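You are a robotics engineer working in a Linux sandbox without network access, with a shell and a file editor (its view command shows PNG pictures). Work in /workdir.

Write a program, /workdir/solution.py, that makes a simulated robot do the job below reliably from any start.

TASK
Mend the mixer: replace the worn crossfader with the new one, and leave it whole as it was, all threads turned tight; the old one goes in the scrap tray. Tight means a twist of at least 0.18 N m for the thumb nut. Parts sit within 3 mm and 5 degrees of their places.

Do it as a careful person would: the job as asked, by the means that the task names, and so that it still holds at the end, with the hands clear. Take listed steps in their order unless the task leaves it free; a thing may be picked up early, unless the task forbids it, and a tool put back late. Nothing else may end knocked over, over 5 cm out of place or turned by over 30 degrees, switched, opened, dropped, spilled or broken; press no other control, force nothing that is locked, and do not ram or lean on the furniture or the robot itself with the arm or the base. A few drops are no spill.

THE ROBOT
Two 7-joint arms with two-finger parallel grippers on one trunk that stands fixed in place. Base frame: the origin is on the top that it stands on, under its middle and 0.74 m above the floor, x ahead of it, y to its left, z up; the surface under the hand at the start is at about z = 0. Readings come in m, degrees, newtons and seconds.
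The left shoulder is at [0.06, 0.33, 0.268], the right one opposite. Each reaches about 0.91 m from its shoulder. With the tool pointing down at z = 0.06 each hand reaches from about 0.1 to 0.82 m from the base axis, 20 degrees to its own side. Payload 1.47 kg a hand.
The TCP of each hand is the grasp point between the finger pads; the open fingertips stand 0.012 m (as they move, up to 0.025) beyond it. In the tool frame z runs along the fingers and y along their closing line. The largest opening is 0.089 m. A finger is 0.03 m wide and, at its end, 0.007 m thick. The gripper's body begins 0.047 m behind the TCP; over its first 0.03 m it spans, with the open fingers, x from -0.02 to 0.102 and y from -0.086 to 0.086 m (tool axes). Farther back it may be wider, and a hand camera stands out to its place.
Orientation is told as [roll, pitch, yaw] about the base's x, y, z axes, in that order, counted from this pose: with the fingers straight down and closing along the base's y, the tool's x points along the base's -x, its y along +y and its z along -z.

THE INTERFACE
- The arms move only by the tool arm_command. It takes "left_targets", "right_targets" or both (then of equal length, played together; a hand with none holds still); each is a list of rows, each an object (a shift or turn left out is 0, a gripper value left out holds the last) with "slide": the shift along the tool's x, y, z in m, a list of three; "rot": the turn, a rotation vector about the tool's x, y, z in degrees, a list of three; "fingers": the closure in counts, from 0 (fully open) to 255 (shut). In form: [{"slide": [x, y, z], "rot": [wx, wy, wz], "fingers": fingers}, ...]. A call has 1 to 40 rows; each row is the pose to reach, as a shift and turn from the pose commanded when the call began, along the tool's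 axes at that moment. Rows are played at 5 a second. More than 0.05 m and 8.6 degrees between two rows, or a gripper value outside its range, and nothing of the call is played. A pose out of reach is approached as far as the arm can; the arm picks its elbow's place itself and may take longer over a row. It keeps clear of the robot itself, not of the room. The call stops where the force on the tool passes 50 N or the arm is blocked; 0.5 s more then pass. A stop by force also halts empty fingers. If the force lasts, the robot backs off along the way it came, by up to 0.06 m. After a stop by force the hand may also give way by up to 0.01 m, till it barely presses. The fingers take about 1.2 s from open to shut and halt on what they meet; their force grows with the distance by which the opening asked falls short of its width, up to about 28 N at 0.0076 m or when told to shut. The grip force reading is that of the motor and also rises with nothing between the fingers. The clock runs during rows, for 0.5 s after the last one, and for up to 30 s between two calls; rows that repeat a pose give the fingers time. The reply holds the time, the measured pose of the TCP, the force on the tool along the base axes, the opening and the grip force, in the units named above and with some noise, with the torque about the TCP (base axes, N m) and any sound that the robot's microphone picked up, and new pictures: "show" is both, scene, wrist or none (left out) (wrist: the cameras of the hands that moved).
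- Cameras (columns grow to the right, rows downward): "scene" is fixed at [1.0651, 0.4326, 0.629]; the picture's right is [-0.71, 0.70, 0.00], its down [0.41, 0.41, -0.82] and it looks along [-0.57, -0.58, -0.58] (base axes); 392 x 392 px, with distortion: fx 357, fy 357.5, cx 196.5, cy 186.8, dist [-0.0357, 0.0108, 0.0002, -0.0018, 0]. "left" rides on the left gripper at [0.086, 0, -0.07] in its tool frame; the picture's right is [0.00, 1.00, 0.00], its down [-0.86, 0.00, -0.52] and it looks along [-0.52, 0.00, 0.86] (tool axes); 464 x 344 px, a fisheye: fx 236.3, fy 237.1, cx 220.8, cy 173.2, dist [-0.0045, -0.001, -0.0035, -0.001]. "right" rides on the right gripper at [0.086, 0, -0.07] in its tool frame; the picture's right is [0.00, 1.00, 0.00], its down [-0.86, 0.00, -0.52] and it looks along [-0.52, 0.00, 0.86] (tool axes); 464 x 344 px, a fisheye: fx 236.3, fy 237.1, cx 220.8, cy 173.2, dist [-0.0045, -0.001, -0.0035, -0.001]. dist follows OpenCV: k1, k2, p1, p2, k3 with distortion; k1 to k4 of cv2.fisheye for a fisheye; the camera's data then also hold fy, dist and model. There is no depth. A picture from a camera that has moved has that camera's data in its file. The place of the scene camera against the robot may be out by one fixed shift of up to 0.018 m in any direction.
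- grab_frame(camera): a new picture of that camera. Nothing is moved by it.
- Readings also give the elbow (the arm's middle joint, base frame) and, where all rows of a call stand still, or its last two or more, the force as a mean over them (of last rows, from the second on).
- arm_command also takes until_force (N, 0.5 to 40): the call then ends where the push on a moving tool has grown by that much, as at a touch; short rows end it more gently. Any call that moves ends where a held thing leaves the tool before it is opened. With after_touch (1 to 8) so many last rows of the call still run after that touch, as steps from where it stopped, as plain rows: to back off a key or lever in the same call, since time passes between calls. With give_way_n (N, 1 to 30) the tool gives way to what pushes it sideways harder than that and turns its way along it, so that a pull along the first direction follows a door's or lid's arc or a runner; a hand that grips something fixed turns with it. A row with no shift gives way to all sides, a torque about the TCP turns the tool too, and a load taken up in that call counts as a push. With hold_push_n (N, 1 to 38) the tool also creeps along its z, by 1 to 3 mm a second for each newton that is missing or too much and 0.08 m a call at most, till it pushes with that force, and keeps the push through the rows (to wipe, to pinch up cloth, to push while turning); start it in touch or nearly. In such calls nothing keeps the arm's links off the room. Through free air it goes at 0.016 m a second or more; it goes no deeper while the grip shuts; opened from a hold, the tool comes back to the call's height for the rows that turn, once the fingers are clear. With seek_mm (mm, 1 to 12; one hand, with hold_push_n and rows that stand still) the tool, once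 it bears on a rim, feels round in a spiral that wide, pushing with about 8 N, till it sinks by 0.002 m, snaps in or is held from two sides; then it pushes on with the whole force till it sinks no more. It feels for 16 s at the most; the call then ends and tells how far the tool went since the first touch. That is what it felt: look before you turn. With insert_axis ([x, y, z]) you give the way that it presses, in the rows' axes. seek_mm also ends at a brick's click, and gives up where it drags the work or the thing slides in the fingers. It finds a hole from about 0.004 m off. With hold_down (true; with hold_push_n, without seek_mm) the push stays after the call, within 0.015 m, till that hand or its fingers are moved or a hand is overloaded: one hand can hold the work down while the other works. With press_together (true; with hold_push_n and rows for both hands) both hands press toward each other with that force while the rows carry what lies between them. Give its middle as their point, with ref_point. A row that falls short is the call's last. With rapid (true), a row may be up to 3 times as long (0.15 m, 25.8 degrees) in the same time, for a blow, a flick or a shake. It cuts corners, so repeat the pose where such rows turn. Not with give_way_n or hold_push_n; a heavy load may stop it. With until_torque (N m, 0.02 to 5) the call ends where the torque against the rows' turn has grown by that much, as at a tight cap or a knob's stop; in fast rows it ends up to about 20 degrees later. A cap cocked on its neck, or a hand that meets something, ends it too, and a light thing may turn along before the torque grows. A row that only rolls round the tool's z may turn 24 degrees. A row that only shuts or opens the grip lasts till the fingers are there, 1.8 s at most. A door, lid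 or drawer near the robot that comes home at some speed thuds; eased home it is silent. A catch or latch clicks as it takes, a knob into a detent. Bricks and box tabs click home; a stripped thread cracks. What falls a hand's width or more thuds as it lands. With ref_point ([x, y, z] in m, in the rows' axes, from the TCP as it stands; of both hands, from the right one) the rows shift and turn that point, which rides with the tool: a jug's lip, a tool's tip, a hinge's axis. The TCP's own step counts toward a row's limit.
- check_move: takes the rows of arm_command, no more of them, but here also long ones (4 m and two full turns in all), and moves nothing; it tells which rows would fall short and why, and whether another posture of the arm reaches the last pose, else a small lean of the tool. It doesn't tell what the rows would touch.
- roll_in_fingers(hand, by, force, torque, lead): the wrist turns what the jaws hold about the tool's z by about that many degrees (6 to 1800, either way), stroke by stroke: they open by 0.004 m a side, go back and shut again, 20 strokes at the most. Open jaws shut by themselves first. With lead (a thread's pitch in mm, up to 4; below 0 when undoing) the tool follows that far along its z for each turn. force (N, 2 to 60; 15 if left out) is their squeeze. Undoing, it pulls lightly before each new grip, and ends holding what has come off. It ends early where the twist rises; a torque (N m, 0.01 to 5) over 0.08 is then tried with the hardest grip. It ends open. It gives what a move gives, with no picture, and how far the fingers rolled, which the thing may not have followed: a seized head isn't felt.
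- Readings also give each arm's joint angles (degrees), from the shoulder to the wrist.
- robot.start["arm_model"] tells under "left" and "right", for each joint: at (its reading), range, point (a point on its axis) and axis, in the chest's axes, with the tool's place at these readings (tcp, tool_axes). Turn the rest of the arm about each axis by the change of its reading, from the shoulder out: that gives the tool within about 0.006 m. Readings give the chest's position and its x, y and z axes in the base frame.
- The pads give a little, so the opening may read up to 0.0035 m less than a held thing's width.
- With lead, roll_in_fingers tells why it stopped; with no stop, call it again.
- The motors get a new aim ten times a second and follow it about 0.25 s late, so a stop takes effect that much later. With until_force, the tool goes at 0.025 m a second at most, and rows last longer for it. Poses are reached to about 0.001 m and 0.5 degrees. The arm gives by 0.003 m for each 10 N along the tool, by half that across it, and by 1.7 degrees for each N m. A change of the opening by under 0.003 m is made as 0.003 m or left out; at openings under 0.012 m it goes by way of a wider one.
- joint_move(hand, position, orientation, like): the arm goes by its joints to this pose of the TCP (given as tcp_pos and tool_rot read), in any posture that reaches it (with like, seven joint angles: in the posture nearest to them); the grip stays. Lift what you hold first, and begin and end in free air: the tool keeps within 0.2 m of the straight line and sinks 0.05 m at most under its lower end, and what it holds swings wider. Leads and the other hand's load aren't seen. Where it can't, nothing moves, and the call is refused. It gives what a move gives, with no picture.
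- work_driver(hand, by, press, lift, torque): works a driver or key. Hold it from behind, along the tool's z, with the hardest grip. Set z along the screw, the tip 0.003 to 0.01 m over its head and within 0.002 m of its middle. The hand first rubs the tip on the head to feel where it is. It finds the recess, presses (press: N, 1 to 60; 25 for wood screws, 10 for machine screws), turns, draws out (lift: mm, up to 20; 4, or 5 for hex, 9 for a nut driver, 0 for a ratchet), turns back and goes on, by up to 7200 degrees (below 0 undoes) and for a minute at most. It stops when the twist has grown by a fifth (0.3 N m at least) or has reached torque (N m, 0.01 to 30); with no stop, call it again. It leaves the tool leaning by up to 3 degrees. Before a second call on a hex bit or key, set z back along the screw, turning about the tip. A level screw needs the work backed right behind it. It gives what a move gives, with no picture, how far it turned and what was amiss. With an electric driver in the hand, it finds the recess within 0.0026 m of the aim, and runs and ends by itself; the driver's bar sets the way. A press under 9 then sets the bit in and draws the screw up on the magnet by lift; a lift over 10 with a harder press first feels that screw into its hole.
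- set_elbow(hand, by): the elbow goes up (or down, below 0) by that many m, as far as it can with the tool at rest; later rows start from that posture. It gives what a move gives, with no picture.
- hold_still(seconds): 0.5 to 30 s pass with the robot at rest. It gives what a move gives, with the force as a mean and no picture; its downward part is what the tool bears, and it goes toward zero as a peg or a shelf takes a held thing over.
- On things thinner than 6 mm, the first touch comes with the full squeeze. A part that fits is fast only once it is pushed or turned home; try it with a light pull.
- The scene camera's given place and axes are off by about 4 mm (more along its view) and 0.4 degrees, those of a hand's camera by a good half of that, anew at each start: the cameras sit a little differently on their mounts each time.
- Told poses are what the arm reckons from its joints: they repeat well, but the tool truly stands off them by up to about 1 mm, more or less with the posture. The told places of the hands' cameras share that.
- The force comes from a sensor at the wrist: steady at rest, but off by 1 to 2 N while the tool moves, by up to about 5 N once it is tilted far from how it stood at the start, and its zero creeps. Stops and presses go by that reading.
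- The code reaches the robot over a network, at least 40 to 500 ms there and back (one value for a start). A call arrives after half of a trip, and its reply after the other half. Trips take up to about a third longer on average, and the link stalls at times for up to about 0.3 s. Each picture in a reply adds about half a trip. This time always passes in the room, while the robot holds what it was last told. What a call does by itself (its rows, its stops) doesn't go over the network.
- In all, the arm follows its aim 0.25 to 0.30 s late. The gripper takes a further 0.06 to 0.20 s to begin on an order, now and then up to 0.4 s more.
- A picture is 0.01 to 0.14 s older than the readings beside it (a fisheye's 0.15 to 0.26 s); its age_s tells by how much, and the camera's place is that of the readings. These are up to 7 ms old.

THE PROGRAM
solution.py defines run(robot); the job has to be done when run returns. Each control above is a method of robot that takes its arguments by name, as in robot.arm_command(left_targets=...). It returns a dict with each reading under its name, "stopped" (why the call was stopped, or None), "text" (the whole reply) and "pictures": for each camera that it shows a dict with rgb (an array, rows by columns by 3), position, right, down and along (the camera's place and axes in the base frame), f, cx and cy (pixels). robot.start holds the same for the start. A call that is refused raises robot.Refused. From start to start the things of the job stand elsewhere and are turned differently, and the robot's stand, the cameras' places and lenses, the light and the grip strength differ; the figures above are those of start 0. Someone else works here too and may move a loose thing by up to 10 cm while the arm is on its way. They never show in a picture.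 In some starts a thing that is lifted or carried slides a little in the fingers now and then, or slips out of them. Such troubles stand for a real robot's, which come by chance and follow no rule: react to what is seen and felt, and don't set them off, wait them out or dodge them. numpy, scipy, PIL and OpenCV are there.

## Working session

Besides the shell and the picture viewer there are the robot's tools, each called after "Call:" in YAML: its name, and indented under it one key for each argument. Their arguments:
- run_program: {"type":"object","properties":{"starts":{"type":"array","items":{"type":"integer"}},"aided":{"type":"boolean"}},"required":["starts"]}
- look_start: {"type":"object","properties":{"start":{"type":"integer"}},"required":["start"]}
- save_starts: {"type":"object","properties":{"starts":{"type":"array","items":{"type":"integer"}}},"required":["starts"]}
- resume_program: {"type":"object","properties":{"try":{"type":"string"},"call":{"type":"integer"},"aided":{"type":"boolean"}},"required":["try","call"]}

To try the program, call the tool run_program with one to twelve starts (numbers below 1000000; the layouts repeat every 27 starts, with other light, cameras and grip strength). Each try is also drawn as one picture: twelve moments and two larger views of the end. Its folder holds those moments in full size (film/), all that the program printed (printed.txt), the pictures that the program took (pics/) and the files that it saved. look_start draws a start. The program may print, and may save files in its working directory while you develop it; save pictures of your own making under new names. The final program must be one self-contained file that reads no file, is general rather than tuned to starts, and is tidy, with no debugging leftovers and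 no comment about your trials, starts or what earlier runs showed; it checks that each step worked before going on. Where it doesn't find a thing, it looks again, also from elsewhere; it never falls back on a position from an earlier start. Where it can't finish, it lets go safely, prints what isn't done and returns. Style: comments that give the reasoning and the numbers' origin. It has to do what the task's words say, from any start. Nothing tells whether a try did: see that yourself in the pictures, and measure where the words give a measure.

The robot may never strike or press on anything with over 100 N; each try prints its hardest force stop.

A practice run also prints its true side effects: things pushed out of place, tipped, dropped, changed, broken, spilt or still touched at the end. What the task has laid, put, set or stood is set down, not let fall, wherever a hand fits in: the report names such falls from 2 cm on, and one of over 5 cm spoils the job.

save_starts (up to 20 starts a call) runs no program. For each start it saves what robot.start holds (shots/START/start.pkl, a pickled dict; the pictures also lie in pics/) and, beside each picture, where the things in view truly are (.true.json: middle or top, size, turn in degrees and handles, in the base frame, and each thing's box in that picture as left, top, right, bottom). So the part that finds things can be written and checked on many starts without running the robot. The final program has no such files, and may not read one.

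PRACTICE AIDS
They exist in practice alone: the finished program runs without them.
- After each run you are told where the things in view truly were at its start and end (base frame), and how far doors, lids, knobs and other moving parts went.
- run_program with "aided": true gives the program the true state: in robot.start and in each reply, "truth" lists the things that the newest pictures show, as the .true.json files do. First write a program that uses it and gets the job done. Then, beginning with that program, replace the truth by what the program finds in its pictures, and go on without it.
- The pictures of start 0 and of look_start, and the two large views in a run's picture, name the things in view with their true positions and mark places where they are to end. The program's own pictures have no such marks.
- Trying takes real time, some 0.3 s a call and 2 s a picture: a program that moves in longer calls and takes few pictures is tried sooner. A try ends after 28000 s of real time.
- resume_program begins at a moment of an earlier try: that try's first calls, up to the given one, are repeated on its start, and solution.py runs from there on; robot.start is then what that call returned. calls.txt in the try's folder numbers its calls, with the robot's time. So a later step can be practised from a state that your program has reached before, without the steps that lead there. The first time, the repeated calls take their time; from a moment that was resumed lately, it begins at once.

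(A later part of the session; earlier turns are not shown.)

```bash
cd /workdir && cat dev/src/e_arm.py
```

```text
# -------------------------------------------------------------------------- one arm

SHUT = 0
ROW_TURN, ROW_ROLL = 8.3, 23.5  # just under what one row may turn, and roll about the fingers


class Slipped(Trouble):
    """What the hand held is gone."""


def line(A, B, step, twist=None):
    """Poses from A (left out) to B, a row apart. twist picks the way round the tool's z."""
    axis = np.cross(A[:3, 2], B[:3, 2])
    swing = unit(axis) * angle(A[:3, 2], B[:3, 2])
    roll = yaw_of(inv(turn(swing) @ A) @ B)
    if twist is not None:
        roll += 360 * round((twist - roll) / 360)
    n = int(max(apart(A, B) / step, np.hypot(roll, norm(swing)) / ROW_TURN)) + 1
    return [pose(A[:3, 3] + (B[:3, 3] - A[:3, 3]) * f, (turn(swing, f) @ A @ turn(Z, roll * f))[:3, :3])
            for f in np.arange(1, n + 1) / n]


class Arm:
    """An arm's last readings, the pose it was last told, and what it holds."""

    def __init__(self, robot, side):
        self.robot, self.side = robot, side
        self.read(robot.start)
        self.aim = self.T
        self.held = self.grip = None
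        self.mount, self.calibrated, self.pressing = np.eye(4), False, False

    def read(self, reply):
        def reading(name):
            return np.array(reply[f'{self.side}_{name}'], float)

        axes = Rotation.from_euler('xyz', reading('tool_rot'), degrees=True).as_matrix()
        self.T = pose(1000 * reading('tcp_pos'), axes) @ DOWN
        self.force, self.torque = reading('wrist_force'), reading('ft_torque')
        self.width, self.elbow = 1000 * float(reading('gripper_width')), 1000 * reading('elbow')
        self.last_joint = reading('joint angles')[6] * (1 if self.side == 'left' else -1)
        self.heard = str(reply.get('heard') or '')

    def rows(self, steps):
        """Rows for tool poses; a number among them asks for that opening of the fingers."""
        rows, shift, spin = [], np.zeros(3), np.zeros(3)
        for step in steps:
            row = {}
            if np.ndim(step):
                step = inv(self.aim) @ step
                shift, before, spin = step[:3, 3], spin, rotvec(step)
                if norm(spin - before) > 180:  # carry on past half a turn
                    spin = spin - 360 * unit(spin)
            else:
                row['fingers'] = round(255 * (1 - step / OPEN))
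            rows.append({'slide': (shift / 1000).tolist(), 'rot': spin.tolist(), **row})
        return rows

    def play(self, steps, **options):
        """Runs the steps and tells whether a stop ended them."""
        for first in range(0, len(steps), 40):
            part = steps[first:first + 40]
            reply = self.robot.arm_command(**{f'{self.side}_targets': self.rows(part)}, **options)
            self.read(reply)
            self.aim = ([self.aim] + [step for step in part if np.ndim(step)])[-1]
            # Rows count from the pose last told, which the robot changes when it stops or
            # yields. Where nothing bends the arm, that pose is the one it stands at.
            if reply['stopped'] or (apart(self.aim, self.T) > 3 and norm(self.force) < 4):
                self.aim = self.T
            if self.held:
                self.held.T = self.T @ inv(self.grip.tool)
                if self.width < self.grip.width - 5:
                    raise Slipped(f'the {self.held.name} slipped from the fingers')
            if reply['stopped']:
                return True
        return False

    def move(self, T, step=20, **options):
        return self.play(line(self.aim, T, step), **options)

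    def settle(self, T):
        """Moves to T and takes up what the joints' play leaves over."""
        self.move(T)
        if apart(self.T, T) > 0.7:
            self.aim = self.T
            self.move(T)

    def lower(self, T, beyond, force):
        """Feels down to T and a little beyond; gives the touch's height above T, or None."""
        near = raised(T, min(4, self.aim[2, 3] - T[2, 3]))
        path = line(self.aim, near, 5) + line(near, raised(T, -beyond), 2)
        return self.T[2, 3] - T[2, 3] if self.play(path, until_force=force) else None

    def press(self, force, **options):
        """Presses straight down by force control, however the tool is tilted."""
        self.play([self.aim] * 5, hold_push_n=force, insert_axis=(-self.aim[2, :3]).tolist(), **options)
        if norm(self.force) < 4:
            self.aim = self.T

    def tug(self):
        """Pulls lightly and tells whether the held part stays: 4 mm of give are about 7 N."""
        before = self.force[2]
        self.play([raised(self.aim, 4)] * 2)
        return before - self.force[2] > 2.7

    def let_go(self, back=30):
        opening = self.grip.opening if self.grip else min(self.width + 14, OPEN)
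        self.held = self.grip = None
        self.play([opening])
        self.move(backed(self.aim, back), 12)

    def lift_elbow(self):
        """The arm keeps its elbow where it was last swung; the planning takes it to be up."""
        by = Posture(self.side, self.T).elbow[2] - self.elbow[2]
        if by > 12:
            self.read(self.robot.set_elbow(hand=self.side, by=by / 1000))

    def shape(self):
        body = Posture(self.side, self.T).shape(self.width, self.elbow)
        return body + self.held.shape.moved(self.held.T) if self.held else body
```

```bash
cd /workdir && cat dev/src/f_scene.py
```

```text
# ------------------------------------------------------- knowing the scene, moving in it

class Scene:
    """Where everything is, how to look at it, and how to get a hand there."""

    def __init__(self, robot):
        self.robot = robot
        self.arms = {side: Arm(robot, side) for side in SHOULDER}
        self.tints = {name: table_tint(p['rgb']) for name, p in robot.start['pictures'].items()}
        self.caps = [Cap('crossfader cap', 'red', at(*SOCKET, 86.5, 90))]
        self.caps += [Cap('channel fader cap', 'black', at(x, y, 86.5)) for x, y in CHANNELS]
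        self.nuts = [Nut('thumb nut', 'brass', at(x, y, DECK + 7.5)) for x, y in STUDS]
        self.plate = Plate('fader plate', 'shade', PLATE_SEAT)
        self.worn = Fader('worn crossfader', 'brown', at(*SOCKET, BOARD + 11))
        self.new = Fader('new crossfader', 'blue', self.worn.seat)
        self.new.fitted = False
        self.parts = [*self.caps, *self.nuts, self.plate, self.worn, self.new]
        self.mixer = self.tray = self.block = self.leaflet = None
        self.overviews = []

    def other(self, arm):
        return self.arms['right' if arm.side == 'left' else 'left']

    def set_mixer(self, T):
        self.mixer = T
        for part in self.parts:
            if part.fitted:
                part.T = T @ part.seat

    def things(self, *without):
        """What stands about, less the given parts and those in a hand."""
        without += tuple(arm.held for arm in self.arms.values())
        fixed = ((MIXER, self.mixer), (TRAY, self.tray), (BLOCK, self.block), (LEAFLET, self.leaflet))
        loose = [(part.shape, part.T) for part in self.parts if part not in without]
        return union(shape.moved(T) for shape, T in (*fixed, *loose) if T is not None)

    def obstacles(self, *without):
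        return self.things(*without) + STAND + TABLE

    # ---- moving

    def workable(self, arm, T, opening, obstacles, lift=30):
        """Can the hand work at T, come there along its fingers, and lift from there?"""
        here = Posture(arm.side, T)
        return (here.possible() and Posture(arm.side, raised(T, lift)).possible(slack=7)
                and here.shape(opening).gap(obstacles) > 0.5
                and Posture(arm.side, backed(T, 25)).shape(opening).gap(obstacles) > 0.5)

    def route(self, arm, goal):
        """Rows that take a hand to the goal and keep clear of everything, or None."""
        obstacles, start = self.obstacles() + self.other(arm).shape(), arm.aim
        load = arm.held.shape.moved(inv(arm.grip.tool)) if arm.held else Shape()

        def room(T):
            posture = Posture(arm.side, T)
            if not 200 < posture.stretch < REACH + 10:
                return -99
            return (posture.shape(arm.width) + load.moved(T)).gap(obstacles)

        def spin(T):
            told = Posture(arm.side, T).spin
            return told + 360 * round((arm.last_joint - told) / 360) if T is start else told

        def way(stops):  # the arm lags, so each corner is held for a row
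            legs = [line(A, B, 28 if arm.held else 42, spin(A) - spin(B))
                    for A, B in zip(stops, stops[1:]) if np.abs(A - B).max() > 0.01]
            return [T for leg in legs for T in leg + leg[-1:]][:-1]

        def clear(*stops):  # near its ends a way cannot have more room than they have
            return all(room(T) > min([12] + [gap - 3 for end, gap in ends if apart(T, end) < 45])
                       for T in way(stops)[::-1])

        def over(T, level):  # drawn in towards the shoulder where it would be out of reach
            T = raised(T, level - T[2, 3])
            inward = unit((SHOULDER[arm.side] - T[:3, 3]) * (1, 1, 0))
            return pose(inward * 1.3 * max(Posture(arm.side, T).stretch - REACH - 5, 0)) @ T

        ends = [(T, room(T)) for T in (start, goal)]
        if ends[1][1] < 0:
            return None
        for extra in (0, 20, 45, 80, 130, 190, 260):  # best is up, across and down
            level = max(start[2, 3], goal[2, 3]) + extra
            stops = start, over(start, level), over(goal, level), goal
            if clear(*stops):
                return way(stops)
        # Else branches grow from both ends, backwards and upwards, until two can be joined.
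        chance, trees = np.random.default_rng(0), ([[start]], [[goal]])
        for k in range(400):
            tree = trees[k % 2]
            branch = tree[int(len(tree) * chance.random() ** 2)]
            T = (pose(chance.normal((0, 0, 30), 50)) @ backed(branch[-1], chance.uniform(0, 120))
                 @ turn(chance.normal(0, 8, 3)))
            if Posture(arm.side, T).possible(slack=7) and clear(branch[-1], T):
                tree.append(branch + [T])
                for other in trees[1 - k % 2][:1] + trees[1 - k % 2][-4:]:
                    head, tail = (other, tree[-1]) if k % 2 else (tree[-1], other)
                    if clear(head[-1], tail[-1]):
                        return way(head + tail[::-1])
        return None

    def travel(self, arm, goal, opening=None):
        """Takes a hand to a pose, with the fingers at the narrower of their two openings."""
        if opening is not None and opening < arm.width - 3:
            arm.play([opening])
        path = self.route(arm, goal)
        if path is None and not self.other(arm).held and self.retire(self.other(arm)):
            path = self.route(arm, goal)
        if path is None:
            raise Trouble(f'no free way for the {arm.side} hand')
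        if arm.play(path):
            raise Trouble(f'the {arm.side} hand was stopped on its way')
        if apart(arm.T, goal) > 3:
            arm.move(goal)
        arm.lift_elbow()
        if opening is not None and opening > arm.width + 3:
            arm.play([opening])

    def retire(self, arm, first=True):
        """Takes a hand high up to its own side; tells whether it had to move."""
        sign = np.sign(SHOULDER[arm.side][1])
        rest = pose((340, sign * 500, 380)) @ tool_axes(180)
        if arm.pressing:
            arm.pressing = False
            arm.move(raised(arm.aim, 35), 8)
        if apart(arm.T, rest) < 10:
            return False
        path = self.route(arm, rest)
        if path is None and first and self.retire(self.other(arm), False):
            path = self.route(arm, rest)
        if path is None or arm.play(path):
            raise Trouble(f'the {arm.side} hand cannot draw back')
        arm.lift_elbow()
        return True

    def use(self, arm):
        """Gives one hand the table to itself."""
        if not (self.other(arm).pressing or self.other(arm).held):
            self.retire(self.other(arm))
        if arm.pressing:
            self.retire(arm)
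        return arm

    # ---- looking

    def view(self, camera, picture=None):
        picture = picture or self.robot.grab_frame(camera=camera)['pictures'][camera]
        mount = self.arms[camera].mount if camera in self.arms else np.eye(4)
        return View(picture, mount, self.tints[camera], union(a.shape() for a in self.arms.values()))

    def look(self, arm, point, distance, like=None, slant=12):
        """Takes a picture from above a point, the tool turned as much like `like` as it can.

        The point lies under the camera rather than under the fingers, out of their shadow.
        """
        like = arm.aim if like is None else like
        obstacles, options = self.obstacles(), []
        for axes in [pose(axes=like[:3, :3])] + [
                tool_axes(yaw, tilt) for yaw in range(0, 360, 15) for tilt in (0, 15, 30, 45)]:
            lean = np.degrees(np.arcsin(axes[2, 0]))
            sight = turn(Y, -slant - max(lean, 0) / 2)[:3, 2]
            for more in (0, 40, 90):
                T = pose(point - apply(axes, CAMERA + (distance + more) * sight)) @ axes
                posture = Posture(arm.side, T)
                if posture.possible():
                    options.append((posture.effort() / 3 + norm(rotvec(inv(like) @ T)) + more, posture))
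        for _, posture in sorted(options, key=lambda option: option[0]):
            if posture.shape(arm.width).gap(obstacles) > 20:
                self.travel(arm, posture.T)
                return self.view(arm.side)
        raise Trouble(f'the {arm.side} hand cannot get a view')

    def nearest(self, point):
        return min(self.arms.values(), key=lambda arm: norm(point[:2] - SHOULDER[arm.side][:2]))

    def overview(self, x=430, y=380):
        """Pictures of the whole table: from each hand, high over its side, and the fixed camera."""
        views = []
        for arm in self.arms.values():
            sign = np.sign(SHOULDER[arm.side][1])
            if not arm.held:
                self.travel(arm, pose((x, sign * y, 380)) @ tool_axes(180 - sign * 10, 22), OPEN)
                views.append(self.view(arm.side))
        return views + [self.view('scene')]

    def survey(self):
        """Finds all that stands on the table, to a centimetre or so."""
        views = [self.view(name, picture) for name, picture in self.robot.start['pictures'].items()]
        for arm in self.arms.values():  # nothing on the table is taller than the leaflet
            arm.move(raised(arm.aim, max(380 - arm.aim[2, 3], 0)), 40)
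            arm.lift_elbow()
        for x, y in ((430, 380), (300, 220), (520, 150)):
            views += self.overview(x, y)
            self.overviews = views
            if self.find_things(views):
                first = self.nearest(apply(self.mixer, (*SOCKET, 0)))
                self.calibrate(first)
                return self.calibrate(self.other(first))
        raise GiveUp('the mixer, the tray and the new crossfader were not all to be seen')

    def find_things(self, views):
        def best(pattern, step, yaws, least):
            score, T = sweep(views, pattern, (450, 0), 600, step, yaws, things=known, count=1)[0]
            return T if score > least else None

        known = Shape()
        self.leaflet = best(LEAFLET_PATTERN, 10, np.arange(0, 360, 4), 0)
        mixer = best(CLOSED_PATTERN, 8, np.arange(0, 360, 5), 0.7)
        if mixer is None:
            return False
        self.set_mixer(mixer)
        known = MIXER.moved(mixer) + LEAFLET.moved(self.leaflet)
        self.tray = best(TRAY_PATTERN, 6, np.arange(0, 180, 6), 0.8)
        self.block = best(BLOCK_PATTERN, 6, np.arange(0, 180, 10), 0.8)
        new = best(self.new.pattern(), 6, np.arange(0, 180, 15), 0.5)
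        if new is not None:
            self.new.T = self.new.lying(*new[:3, 3], yaw_of(new), self.new.rests[0])
        return self.tray is not None and new is not None

    def fit_mixer(self, views, T, **options):
        outline = (lambda view, T: CLOSED_EDGES) if self.plate.fitted else open_edges
        on_it = MIXER + union(part.shape.moved(part.seat) for part in self.parts if part.fitted)
        return fit(views, outline, T, things=on_it.moved, **options)

    def find_mixer(self, views, radius, **options):
        """Searches about the mixer's last place; gives its pose and the camera's correction."""
        pattern = CLOSED_PATTERN if self.plate.fitted else OPEN_PATTERN
        yaws = yaw_of(self.mixer) + np.arange(-radius, radius + 1, 6) / 3
        for _, T in sweep(views, pattern, self.mixer[:3, 3], radius, 4, yaws, count=2):
            T, share, count, mount = self.fit_mixer(views, T, radii=(12, 8, 6, 4, 2.5, 2, 2), **options)
            if share > 0.5 and count > 40:
                return T, mount
        return None, None

    def calibrate(self, arm):
        """Learns how the camera sits on this hand, from the mixer seen from several sides."""
        middle = apply(self.mixer, (0, -45, DECK))
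        facing = 180 + np.degrees(np.arctan2(*(middle - SHOULDER[arm.side])[1::-1]))
        views = [self.look(self.use(arm), middle, 215, tool_axes(facing + yaw), slant=22)
                 for yaw in (75, 0, -75)]
        T, mount = self.find_mixer(views, 120, mount=True)
        if T is None:
            raise Trouble('the mixer is not to be made out')
        if self.other(arm).calibrated and apart(T, self.mixer) < 6:
            # The nearer hand has had the better look; both are to agree on the mixer's place.
            T, _, _, mount = self.fit_mixer(views, self.mixer, mount=True, spread=(0.1, 0.1, 0, 0, 0, 0.1))
        arm.mount, arm.calibrated = arm.mount @ mount, True
        self.set_mixer(T)
        self.overviews += views

    def mixer_in_sight(self, arm):
        """Fits the mixer to what the hand sees from where it is; tells whether that worked."""
        T, share, count, _ = self.fit_mixer([self.view(arm.side)], self.mixer,
                                            spread=(2, 2, 0, 0, 0, 0.7), radii=(6, 4, 2.5, 2))
        if share > 0.5 and count > 25:
            self.set_mixer(T)
            return True
        return False

    def locate_mixer(self, arm, like=None):
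        for distance in (200, 300):
            view = self.look(self.use(arm), apply(self.mixer, (0, -55, DECK)), distance, like, slant=22)
            T, share, count, _ = self.fit_mixer([view], self.mixer)
            if share < 0.5 or count < 50:
                T, _ = self.find_mixer([view], 130)
            if T is not None:
                return self.set_mixer(T)
        raise Trouble('the mixer is not to be made out')

    def locate_tray(self, arm):
        for distance in (250, 380):
            view = self.look(arm, self.tray[:3, 3], distance, slant=18)
            score, T = sweep([view], TRAY_PATTERN, self.tray[:3, 3], 140, 3, np.arange(0, 180, 4),
                             things=MIXER.moved(self.mixer), count=1)[0]
            if score > 0.3:
                self.tray = T
            if score > 0.65:
                return
        raise Trouble('the scrap tray is not to be made out')

    def floor_at(self, point):
        """The height of what a loose part would lie on there."""
        def within(T, length, width):
            return T is not None and np.all(np.abs(apply(inv(T), point)[:2]) < (length / 2, width / 2))

        if within(self.mixer, 200, 270):
            return DECK if self.plate.fitted or apply(inv(self.mixer), point)[1] > 11 else BOARD
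        return TRAY_FLOOR if within(self.tray, 150, 110) else 14 if within(self.block, 100, 50) else 0

    def candidates(self, part, views, centre, radius):
        """Where the views show something of the part's colour and size, best first."""
        others = [p.T for p in self.parts if p is not part and p.T is not None and p.colour == part.colour]
        if part.colour == 'brass':
            others += [self.mixer @ nut.seat for nut in self.nuts if not self.plate.fitted]
        yaws = np.arange(0, 360 if part is self.plate else 180, 8) if part.half[0] > 20 else [0]
        found = []
        for floor in {0, DECK, DECK if self.plate.fitted else BOARD}:
            hiding = LEAFLET.moved(self.leaflet) + (Shape() if floor else MIXER.moved(self.mixer))
            for score, T in sweep(views, part.pattern(), centre, radius, max(2, radius / 100), yaws,
                                  floor, hiding, count=5):
                level = self.floor_at(T[:3, 3])
                if (score > 0.35 and abs(level - floor) < 15
                        and all(norm((T - other)[:2, 3]) > 14 for other in others)):
                    found.append((score, raised(T, level - floor)))
        return [T for _, T in sorted(found, key=lambda item: -item[0])]

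    def recognise(self, part, views, starts):
        """Fits the part from each starting pose; gives the best as (score, pose)."""
        things, results = self.things(part), [(0, None)]
        for T in starts:
            T, share, count, _ = fit(views, part.outline, T, part.colour, (6, 6, 0, 0, 0, 25),
                                     lambda T: things, (6, 4, 2.5, 2.5), within=1.4)
            if count > 12:
                results.append((share + np.mean([part.marks(view, T) for view in views]), T))
        return max(results, key=lambda result: result[0])

    def find(self, part, arm, like=None):
        """Looks closely where the part was last; if it is not there, farther and farther about."""
        def search(place):
            view = self.look(self.use(arm), place, part.distance, like, part.distance / 12)
            score, T = self.recognise(part, [view], [part.T] if part.settled else [])
            if score < 0.85:
                near = self.candidates(part, [view], place, 60)[:2]
                yaws = (0, 180) if part.half[0] > 20 else (0, 45, 90, 135)
                score, T = self.recognise(part, [view], [
                    part.lying(*T[:3, 3], yaw_of(T) + yaw, rest)
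                    for T in near for rest in part.rests for yaw in yaws])
            if score > 0.7:
                part.T, part.settled = T, True
            return score > 0.7

        last = part.T[:3, 3]
        if search(last):
            return
        part.settled = False
        for wide in (False, True):
            views = self.overview() if wide else [self.look(arm, last, 330, like, slant=22)]
            for T in self.candidates(part, views, (450, 0) if wide else last, 600 if wide else 200)[:3]:
                arm = self.nearest(T[:3, 3])
                if search(T[:3, 3] + 10 * Z):
                    return
        raise Trouble(f'the {part.name} is not to be found')

    def check_hold(self, arm):
        """Sees whether a large part has slid in the fingers: along them, across, or by turning."""
        part, view = arm.held, self.view(arm.side)
        view.T = inv(arm.T) @ view.T
        view.screen = gripper_shape(round(arm.width))
        T, share, count, _ = fit([view], part.outline, inv(arm.grip.tool), part.colour, (3, 0.5, 3, 0.3, 4, 0.5))
        if share > 0.6 and count > 20:
            arm.grip.tool = inv(T)
            part.T = arm.T @ T
```

```bash
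cd /workdir && sed -n 1,290p dev/src/g_job.py
```

```text
# --------------------------------------------------------------------------- the job

TIGHT = 0.26  # the 0.18 asked for, with room for the sensor's noise and zero
PUSH = 30  # to click a part home; at about 35 N it would slide in the fingers


def sweep_yaws(start, end, step):
    """A row may roll far only if it does nothing else, so the yaws begin at the start."""
    return np.linspace(start, end, int(abs(end - start) / step) + 2)


class Job(Scene):

    def __init__(self, robot):
        super().__init__(robot)
        self.plate_place = None

    def holder(self, part):
        return next((arm for arm in self.arms.values() if arm.held is part), None)

    # ---- choosing

    def choices(self, part, T, usable=None, arms=None):
        """The hands and grips that can take the part at T, the easiest first."""
        obstacles, options = self.obstacles(part), []
        for arm, grip in product(arms or self.arms.values(), part.grips(T)):
            posture = Posture(arm.side, T @ grip.tool)
            if posture.possible():
                options.append((posture.effort() + posture.stretch / 40, arm, grip))
        for _, arm, grip in sorted(options, key=lambda option: option[0]):
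            if (self.workable(arm, T @ grip.tool, grip.opening, obstacles)
                    and (usable is None or usable(arm, grip))):
                yield arm, grip

    def first_workable(self, arm, grip, part, poses, lift=30):
        obstacles = self.obstacles(part)
        return next((T for T in poses if self.workable(arm, T @ grip.tool, grip.opening, obstacles, lift)), None)

    def seat_for(self, arm, grip, part):
        """The part's pose on the mixer that this grip can reach, or None."""
        if (part.seat @ grip.tool)[2, 2] > -0.8:
            return None
        return self.first_workable(arm, grip, part, [self.mixer @ part.seat @ turn(Z, a) for a in part.yaws])

    def tray_spot(self, arm, grip):
        """A pose of the worn fader in the tray that this grip can reach, or None."""
        poses = [self.tray @ self.worn.lying(x, y, TRAY_FLOOR, yaw, turn(X, lean))
                 for x, y in ((0, 0), (15, 0), (-15, 0), (0, 18), (0, -18))
                 for lean in (90, 270, 0, 15, -15) for yaw in (0, 180)]
        return self.first_workable(arm, grip, self.worn, poses, lift=45)

    def stroke(self, arm, grip, nut):
        """The widest range of the nut's yaw that this grip can turn it through."""
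        obstacles, seat = self.obstacles(nut), self.mixer @ nut.seat
        free = [self.workable(arm, seat @ turn(Z, a) @ grip.tool, grip.opening, obstacles, lift=20)
                for a in range(0, 360, 10)]
        runs = [(next((n for n in range(36) if not free[(i + n) % 36]), 28), i) for i in range(36)]
        length, first = max(runs)
        return 10 * first, 10 * (first + min(length, 28) - 1)

    def nut_grip(self, nut):
        """The hand and tilt that turn a nut fastest. Only an upright tool can simply roll."""
        seat, options = self.mixer @ nut.seat, []
        for arm in self.arms.values():
            for tilt in (0, 8, 16, 24, 32):
                grip = nut.grip(np.eye(4), 0, tilt)
                low, high = self.stroke(arm, grip, nut)
                if high - low >= 60:  # a new grip takes some 4 s
                    seconds = 4 / (high - low) + 0.4 / (ROW_TURN if tilt else ROW_ROLL)
                    stretch = Posture(arm.side, seat @ turn(Z, (low + high) / 2) @ grip.tool).stretch
                    options.append((seconds + stretch / 1e5 + tilt / 2000, arm, grip))
                    if high - low > 200:
                        break
        if not options:
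            raise GiveUp('no hand can turn a thumb nut')
        return min(options, key=lambda option: option[0])[1:]

    def parking(self, arm, grip, part, T, accept=None):
        """A free place on the table, as near as may be, for a part that is held as at T."""
        xs, ys = np.arange(0, 900, 10), np.arange(-700, 700, 10)
        things, helper = self.things(part), self.other(arm)
        robot = STAND + helper.shape() if helper.pressing else STAND
        if part is not self.plate and self.plate.fitted and self.plate_place is not None:
            things += self.plate.shape.moved(self.plate_place)
        table = plan_view(self.overviews, ['table'], xs, ys, 0, self.things())['table'] > 0
        cells = np.array(list(product(xs, ys, [10])), float)
        # Room to the table's edge and to other things; the tall ones need more, for the hand.
        room = np.minimum.reduce([
            10 * cv2.distanceTransform(np.pad(table, 1).astype(np.uint8), cv2.DIST_L2, 5)[1:-1, 1:-1].ravel(),
            things.depth(cells), (things + robot).depth(cells + 60 * Z) - 25])
        need = 90 if part is self.plate else part.half[0] + 32
        away = norm(cells[:, :2] - SHOULDER[arm.side][:2], axis=1)
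        cost = norm(cells[:, :2] - T[:2, 3], axis=1) + 3 * np.maximum(away - 630, 0) - np.minimum(room - need, 20)
        order = [i for i in np.argsort(cost) if room[i] > need and 230 < away[i] < 690]
        rest = part.rest_of(T)
        yaw, obstacles = yaw_of(T @ inv(rest)), things + TABLE
        for i in order[:600:2]:
            for by in sorted(range(-180, 180, 15), key=abs):
                spot = part.lying(*cells[i, :2], 0, yaw + by, rest)
                if part is self.plate:
                    rim = np.rint((apply(spot, PLATE_EDGES[::4, :3])[:, :2] - (xs[0], ys[0])) / 10).astype(int)
                    if np.take(room, rim @ (len(ys), 1), mode='clip').min() < 15:
                        continue
                posture = Posture(arm.side, spot @ grip.tool)
                if (posture.possible(slack=-12) and posture.shape(grip.opening).gap(robot) > 20
                        and self.workable(arm, spot @ grip.tool, grip.opening, obstacles, lift=90)
                        and (accept is None or accept(spot))):
                    return spot
        return None

    def meeting(self, giver, grip, part, usable):
        """Where in the air the other hand can take a fader over: (its pose, the new grip), or None."""
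        taker, obstacles = self.other(giver), self.obstacles(part)
        held = gripper_shape(round(grip.opening)).moved(grip.tool)
        takes = [take for rest in part.rests for take in part.grips(rest)
                 if take.width in (18, 76) and take.width != grip.width
                 and min(gripper_shape(round(take.opening)).moved(backed(take.tool, back)).gap(held)
                         for back in (0, 30)) > 3]
        takes = sorted((take for take in takes if usable(taker, take)), key=lambda take: abs(take.tilt))[:3]
        for take, z in product(takes, (90, 130, 180, 240, 320)):
            options = []
            for yaw, roll in product(range(0, 360, 15), (45, -45, 32, -32, 58, -58)):
                axes = turn(Z, yaw) @ turn(X, roll)
                ways = [(axes @ g.tool)[:3, 2] for g in (grip, take)]
                # The hands point down and towards each other.
                if max(way[2] for way in ways) > -0.4 or ways[0][1] * SHOULDER[giver.side][1] > -60:
                    continue
                for x, y in product(range(250, 700, 70), range(-280, 281, 70)):
                    T = pose((x, y, z)) @ axes
                    pair = [Posture(giver.side, T @ grip.tool)]
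                    if pair[0].possible(slack=-12):
                        pair.append(Posture(taker.side, T @ take.tool))
                        if pair[1].possible(slack=-12):
                            options.append((sum(p.effort() for p in pair) + self.floor_at(T[:3, 3]), T))
            for _, T in sorted(options, key=lambda option: option[0]):
                sides = [[Posture(arm.side, backed(T @ g.tool, back)) for back in (0, 70)]
                         for arm, g in ((giver, grip), (taker, take))]
                if (all(p.possible() and p.shape(OPEN).gap(obstacles) > 18 for side in sides for p in side)
                        and all(a.shape(grip.opening).gap(b.shape(take.opening)) > (3 if k == 0 else 16)
                                for k, (a, b) in enumerate(product(*sides)))):
                    return T, take
        return None

    # ---- taking and putting

    def grasp(self, arm, grip, part, T=None):
        """Closes the fingers on a part that stands at T."""
        T = part.T if T is None else T
        goal = T @ grip.tool
        self.approach(arm, grip, part, T)
        if arm.move(goal, 5, until_force=6):
            raise Trouble(f'the fingers met something at the {part.name}')
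        arm.play([SHUT])
        if not -3.5 < arm.width - grip.width < 2.5:
            raise Trouble(f'the fingers did not close on the {part.name}')
        # The fingers centre it and set it straight; along them it lies where it was seen.
        missed = (inv(goal) @ arm.T)[:3, 3] * (1, 0, 1)
        return Grip(grip.tool @ pose(missed), grip.width, grip.tilt)

    def approach(self, arm, grip, part, T):
        goal = backed(T @ grip.tool, 34)
        if apart(arm.aim, goal) > 6:
            self.travel(arm, goal, grip.opening)
        if part.fitted:
            arm.settle(goal)

    def take(self, arm, grip, part):
        arm.held, arm.grip = part, grip
        part.fitted = part.settled = False

    def fetch(self, part, usable=None):
        """Picks up a loose part with a usable grip, first moving it to where there is one."""
        def choose():
            return (next(self.choices(part, part.T, usable), None), next(self.choices(part, part.T), None))

        for _ in range(8):
            arm, grip = next(filter(None, choose()), (self.nearest(part.T[:3, 3]), None))
            self.find(part, arm, grip and part.T @ grip.tool)
            good, some = choose()
            if not some:
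                raise Trouble(f'no hand can get at the {part.name}')
            if (good or some)[0] is not arm:
                continue
            grip = (good or some)[1]
            self.take(arm, self.grasp(self.use(arm), grip, part), part)
            arm.move(raised(arm.aim, 25), 10)
            if good:
                return arm
            self.park(arm, lambda T: next(self.choices(part, T, usable), None))
        raise Trouble(f'the {part.name} cannot be brought into a usable grip')

    def set_down(self, arm, T, height=25):
        part = arm.held
        self.travel(arm, raised(T @ arm.grip.tool, height))
        met = arm.lower(T @ arm.grip.tool, 10, 3.5)
        if met is None or met > 10:
            raise Trouble(f'the {part.name} does not come to rest where it should')
        part.T, part.settled = pose((part.T - T)[:3, 3] * (1, 1, 0)) @ T, True
        arm.let_go()

    def park(self, arm, accept=None):
        spot = self.parking(arm, arm.grip, arm.held, arm.held.T, accept)
        if spot is None:
            self.retire(self.other(arm))
            spot = self.parking(arm, arm.grip, arm.held, arm.held.T)
        if spot is None:
            raise GiveUp(f'there is no room for the {arm.held.name}')
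        self.set_down(arm, spot)

    def hand_over(self, giver, usable):
        part, taker = giver.held, self.other(giver)
        plan = self.meeting(giver, giver.grip, part, usable)
        if plan is None:
            self.park(giver)
            raise Trouble(f'the hands cannot meet with the {part.name}')
        T, take = plan
        self.use(giver)
        self.travel(giver, T @ giver.grip.tool)
        giver.settle(T @ giver.grip.tool)
        self.travel(taker, backed(T @ take.tool, 70), take.opening)
        grip = self.grasp(taker, take, part)
        giver.held = giver.grip = None
        self.take(taker, grip, part)
        giver.play([min(giver.width + 14, OPEN)])
        giver.move(backed(giver.aim, 70))
        taker.play([taker.aim])
        self.retire(giver)
        return taker

    def braces(self, helper, part):
        """Tool poses that press a shut hand on the mixer against a pull on the part, best first."""
        spots = [(x, y, PANEL) for x in (-85, -28, 0, 28, 85) for y in (25, 55, 85, 120)]
        if self.plate.fitted:
            spots += [(x, y, DECK) for x in (-85, 85) for y in (-55, -10)] + [(x, -120, DECK) for x in (-40, 40)]
        sides, options = [(100, X), (100, -X), (135, Y), (135, -Y)], []
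        for spot in spots:
            # The push that keeps a mixer of 20 N from tipping over any side under a pull of 25 N.
            push = max((25 * (d - part.seat[:3, 3] @ n) - 20 * d) / (d - spot @ n) for d, n in sides)
            point = apply(self.mixer, spot)
            facing = np.degrees(np.arctan2(*(SHOULDER[helper.side] - point)[1::-1]))
            for lean, side, roll in product((20, 35, 50, 65), range(-60, 61, 20), (0, 90, 270)):
                axes = turn(Z, facing + side) @ turn(Y, lean) @ turn(Z, roll) @ DOWN
                corner = Z * (np.abs(axes[2, :2]) @ (15, 7))  # the tips touch with a corner
                posture = Posture(helper.side, backed(pose(point + corner) @ axes, tip_length(0)))
                if push < 45 and posture.possible():
                    options.append((posture.effort() + 3 * push, posture.T))
        obstacles = self.obstacles()
        return [T for _, T in sorted(options, key=lambda option: option[0])
                if Posture(helper.side, raised(T, 5)).shape(0).gap(obstacles) > 4
                and Posture(helper.side, raised(T, 30)).possible(slack=7)]

    def plan_pull(self, part):
        """The hand and grip for a pull, and the other hand's brace: the mixer is too light for it."""
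        choices, braces = list(islice(self.choices(part, part.T), 16)), {}
        if not choices:
            raise GiveUp(f'no hand can get at the {part.name}')
        for arm, grip in choices if part is not self.plate else ():
            helper, goal = self.other(arm), part.T @ grip.tool
            busy = union(Posture(arm.side, T).shape(grip.opening)
                         for T in (goal, backed(goal, 34), raised(goal, 45)))
            if helper not in braces:
                braces[helper] = [(T, Posture(helper.side, T).shape(0)) for T in self.braces(helper, part)]
            clear = [T for T, body in braces[helper] if body.gap(busy) > 14]
            if clear:
                kept = [T for T in clear if helper.pressing and apart(T, helper.T) < 8]
                return arm, grip, (kept or clear)[0]
        return *choices[0], None

    def hold_down(self, helper, T):
        """Presses by position: the arm then acts as a spring and pushes back as hard as needed."""
        self.travel(helper, raised(T, 30), SHUT)
        helper.pressing = True
        met = helper.lower(T, 8, 4)
        if met is None or abs(met) > 7:
            raise Trouble('the mixer is not under the helping hand')
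        free = helper.force[2]
        for _ in range(3):
            if helper.force[2] - free < 12:
                helper.move(raised(helper.aim, -(18 - helper.force[2] + free) / 4), 3)

    # ---- taking apart

    def pull_off(self, part):
        """Draws a cap, the plate or the worn fader straight up from its seat."""
        arm, grip, brace = self.plan_pull(part)
        helper = self.other(arm)
        if brace is None or not helper.pressing or apart(brace, helper.T) > 8:
            self.retire(helper)
```

```bash
cd /workdir && sed -n 290,540p dev/src/g_job.py
```

```text
            self.retire(helper)
            self.locate_mixer(arm, part.T @ grip.tool)
            arm, grip, brace = self.plan_pull(part)
            if brace is not None:
                self.hold_down(self.other(arm), brace)
        self.approach(self.use(arm), grip, part, part.T)
        if not self.mixer_in_sight(arm):
            raise Trouble('the mixer is not where it was')
        self.take(arm, self.grasp(arm, grip, part), part)
        start, free = arm.T, arm.force[2]
        arm.play(line(arm.aim, raised(arm.aim, 24), 3), give_way_n=2)
        if free - arm.force[2] > 7:
            arm.move(start, 4)
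            part.fitted = True
            arm.let_go()
            raise Trouble(f'the {part.name} does not come off')
        arm.aim = arm.T
        arm.move(raised(start, 42), 10)
        return arm

    def turn_nut(self, arm, grip, nut, start, end, slowly=False, **options):
        """Turns the nut from one yaw towards another along its thread; gives the yaw reached."""
        yaws = sweep_yaws(start, end, ROW_TURN if slowly or grip.tilt else ROW_ROLL)
        if arm.play([nut.tool_at(grip, yaw, yaw - start) for yaw in yaws], **options):
            middle = (start + end) / 2
            end = middle + yaw_of(inv(nut.T @ turn(Z, middle)) @ arm.T @ inv(grip.tool))
        nut.undone += end - start
        return end

    def regrip(self, arm, grip, nut, start, end):
        yaws = sweep_yaws(start, end, ROW_TURN if grip.tilt else ROW_ROLL)
        stopped = arm.play([grip.opening] + [nut.tool_at(grip, yaw) for yaw in yaws] + [SHUT])
        if stopped or abs(arm.width - grip.width) > 3:
            raise Trouble('the nut is no longer between the fingers')

    def grasp_nut(self, nut, undoing):
        """Takes hold of a nut on its stud at one end of the stroke; gives hand, grip and stroke."""
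        arm, grip = self.nut_grip(nut)
        self.retire(self.other(arm))
        self.locate_mixer(arm, nut.tool_at(grip, self.stroke(arm, grip, nut)[0 if undoing else 1]))
        low, high = self.stroke(arm, grip, nut)
        self.grasp(arm, grip, nut, nut.tool_at(grip, low if undoing else high) @ inv(grip.tool))
        return arm, grip, low, high

    def unscrew(self, nut):
        arm, grip, low, high = self.grasp_nut(nut, undoing=True)
        while nut.undone < 2 * nut.thread:
            yaw = self.turn_nut(arm, grip, nut, low, high)
            if nut.undone > nut.thread - 100 and not arm.tug():
                if not arm.move(raised(nut.tool_at(grip, yaw), 14), 3, until_force=6):
                    self.take(arm, grip, nut)
                    arm.move(raised(arm.aim, 18), 10)
                    return arm
            self.regrip(arm, grip, nut, yaw, low)
        raise GiveUp('a thumb nut does not come off')

    def free(self, part):
        """Gets a part into a hand from wherever it is."""
        if part.fitted:
            return self.unscrew(part) if part in self.nuts else self.pull_off(part)
        return self.holder(part) or self.fetch(part)

    def put_aside(self, part):
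        if self.plate_place is None:  # the largest part chooses first
            arm, grip = next(self.choices(self.plate, self.plate.T), (None, None))
            self.plate_place = arm and self.parking(arm, grip, self.plate, self.plate.T)
            if self.plate_place is None:
                raise GiveUp('the plate cannot be reached, or there is no room for it')
        self.park(self.free(part))

    def scrap(self, worn):
        def usable(arm, grip):
            return self.tray_spot(arm, grip) is not None

        arm = self.free(worn)
        if self.other(arm).pressing:
            self.retire(self.other(arm))
        if not usable(arm, arm.grip):
            arm = self.hand_over(arm, usable)
        self.locate_tray(arm)
        spot = self.tray_spot(arm, arm.grip)
        if spot is None:
            raise Trouble('the tray is out of reach')
        self.set_down(arm, spot, 45)

    # ---- putting together

    def offer(self, arm, seat_of):
        """Brings the held part over its seat and lowers it until it touches; gives its goal."""
        part = arm.held
        for looked in (False, True):
            self.travel(arm, raised(seat_of() @ arm.grip.tool, part.entry + 14))
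            if part is self.plate or looked or self.mixer_in_sight(arm):
                break
            self.locate_mixer(arm)
        if part.half[0] > 20:
            self.check_hold(arm)
        goal = seat_of() @ arm.grip.tool
        arm.settle(raised(goal, part.entry + 5))
        arm.lower(goal, 3, 5 if part is self.plate else 3.5)
        return goal

    def push_on(self, part):
        """Fits a cap, the new fader or the plate."""
        def usable(arm, grip):
            return self.seat_for(arm, grip, part) is not None

        def passable(arm, grip):
            return usable(arm, grip) or (grip.width == 76 and self.meeting(arm, grip, part, usable))

        def seat():
            T = self.seat_for(arm, arm.grip, part)
            if T is None:
                raise Trouble(f'the seat of the {part.name} is out of reach')
            return T

        if self.holder(part):  # it would not go on as it was held
            self.park(self.holder(part))
        if part is self.plate:  # once in the hand, it hides the mixer
            self.locate_mixer(self.nearest(self.mixer[:3, 3]))
        arm = self.fetch(part, passable if part is self.new else usable)
        if not usable(arm, arm.grip):
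            arm = self.hand_over(arm, usable)
        goal = self.offer(arm, seat)
        home = False
        for attempt in range(3):
            if part is self.plate:
                home = arm.T[2, 3] - goal[2, 3] < 2
            if not home:
                arm.press(10 if part is self.plate else PUSH, **({'give_way_n': 2} if attempt == 1 else {'seek_mm': 4}))
                home = 'snap' in arm.heard or 'click' in arm.heard
        if not home:
            raise Trouble(f'the {part.name} does not go home')
        arm.let_go()
        part.fitted = True
        self.set_mixer(self.mixer)

    def start_nut(self, nut):
        """Sets a nut on its stud; gives hand, grip and stroke, the nut held at the stroke's end."""
        arm, best = self.nut_grip(nut)
        self.fetch(nut, lambda a, grip: a is arm and grip.tilt == best.tilt and grip.tool[2, 2] < -0.8)
        grip, (low, high) = arm.grip, self.stroke(arm, arm.grip, nut)
        goal = raised(self.offer(arm, lambda: self.mixer @ nut.seat @ turn(Z, high)), nut.thread * nut.climb)
        if arm.T[2, 3] - goal[2, 3] > 1.4:  # it stands on the stud's tip, 2.7 mm above the thread
            arm.press(5, seek_mm=4)
        if abs(arm.T[2, 3] - goal[2, 3]) > 2:
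            raise Trouble('the nut does not drop onto its stud')
        # The stud has centred the nut, so its axis is now known by touch.
        nut.T = pose((arm.T - goal)[:3, 3] - 0.3 * Z) @ self.mixer @ nut.seat
        nut.fitted, nut.undone, arm.held, arm.grip = True, nut.thread, None, None
        return arm, grip, low, high

    def screw_on(self, nut):
        def twist():  # about the stud, which a tilted tool's TCP lies beside
            return (arm.torque + np.cross(arm.T[:3, 3] - nut.T[:3, 3], arm.force) / 1000)[2]

        if self.holder(nut):  # it would not go on as it was held
            self.park(self.holder(nut))
        arm, grip, low, high = self.grasp_nut(nut, undoing=False) if nut.fitted else self.start_nut(nut)
        yaw, zero, snug = high, twist(), False
        while twist() - zero < TIGHT:
            if nut.undone < -nut.thread / 2:  # the thread has not caught
                nut.fitted = False
                raise Trouble('the nut does not tighten')
            if yaw - low < 10:
                self.regrip(arm, grip, nut, yaw, high)
                yaw, zero = high, twist()
            if snug:  # the twist now grows by 0.012 N m a degree
                yaw = self.turn_nut(arm, grip, nut, yaw, yaw - 4)
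            else:
                slowly = nut.undone - (yaw - low) < 200
                yaw = self.turn_nut(arm, grip, nut, yaw, low, slowly, until_torque=0.1)
            snug = twist() - zero > 0.06
        arm.let_go()
        if nut.undone > nut.thread / 3:
            self.put_aside(nut)
            raise Trouble('the nut jammed high on its thread')
        nut.undone = 0
        self.set_mixer(self.mixer)

    # ---- the whole

    def recover(self):
        """Brings both hands into free air after trouble."""
        for arm in self.arms.values():
            part = arm.held
            if part and arm.width < arm.grip.width - 5:
                place = part.T[:3, 3]
                part.T = part.lying(*place[:2], self.floor_at(place), yaw_of(part.T), part.rest_of(part.T))
                arm.held = None
            if arm.pressing:
                self.retire(arm)
            elif arm.held:
                arm.move(raised(arm.aim, 30), 8)
            elif arm.T[2, 3] < 300:
                arm.let_go()

    def attempt(self, step, *arguments):
        for tries_left in reversed(range(5)):
            try:
                return step(*arguments)
            except (Trouble, self.robot.Refused) as trouble:
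                if not tries_left:
                    raise GiveUp(trouble)
                print('Trying again:', trouble)
                try:
                    self.recover()
                except Trouble:
                    self.recover()

    def steps(self):
        return ([(f'take off a {part.name}', self.put_aside, part) for part in (*self.caps, *self.nuts)]
                + [('take off the plate', self.put_aside, self.plate),
                   ('put the worn crossfader in the tray', self.scrap, self.worn),
                   ('fit the new crossfader', self.push_on, self.new),
                   ('put the plate back', self.push_on, self.plate)]
                + [('tighten a thumb nut', self.screw_on, nut) for nut in self.nuts]
                + [(f'put a {cap.name} back', self.push_on, cap) for cap in self.caps[::-1]])

    def finish(self):
        """Sets down whatever is still held and draws both hands back."""
        for arm in self.arms.values():
            try:
                if arm.held:
                    self.recover()
                if arm.held:
                    self.park(arm)
                self.retire(arm)
            except (Trouble, GiveUp, self.robot.Refused) as trouble:
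                print(f'The {arm.side} hand is not clear:', trouble)


def run(robot):
    job = Job(robot)
    steps = job.steps()
    try:
        job.attempt(job.survey)
        while steps:
            job.attempt(*steps[0][1:])
            steps.pop(0)
        print('The crossfader is replaced.')
    except GiveUp as reason:
        print(f'Stopped: {reason}. Not done:', '; '.join(name for name, *_ in steps))
    job.finish()
```

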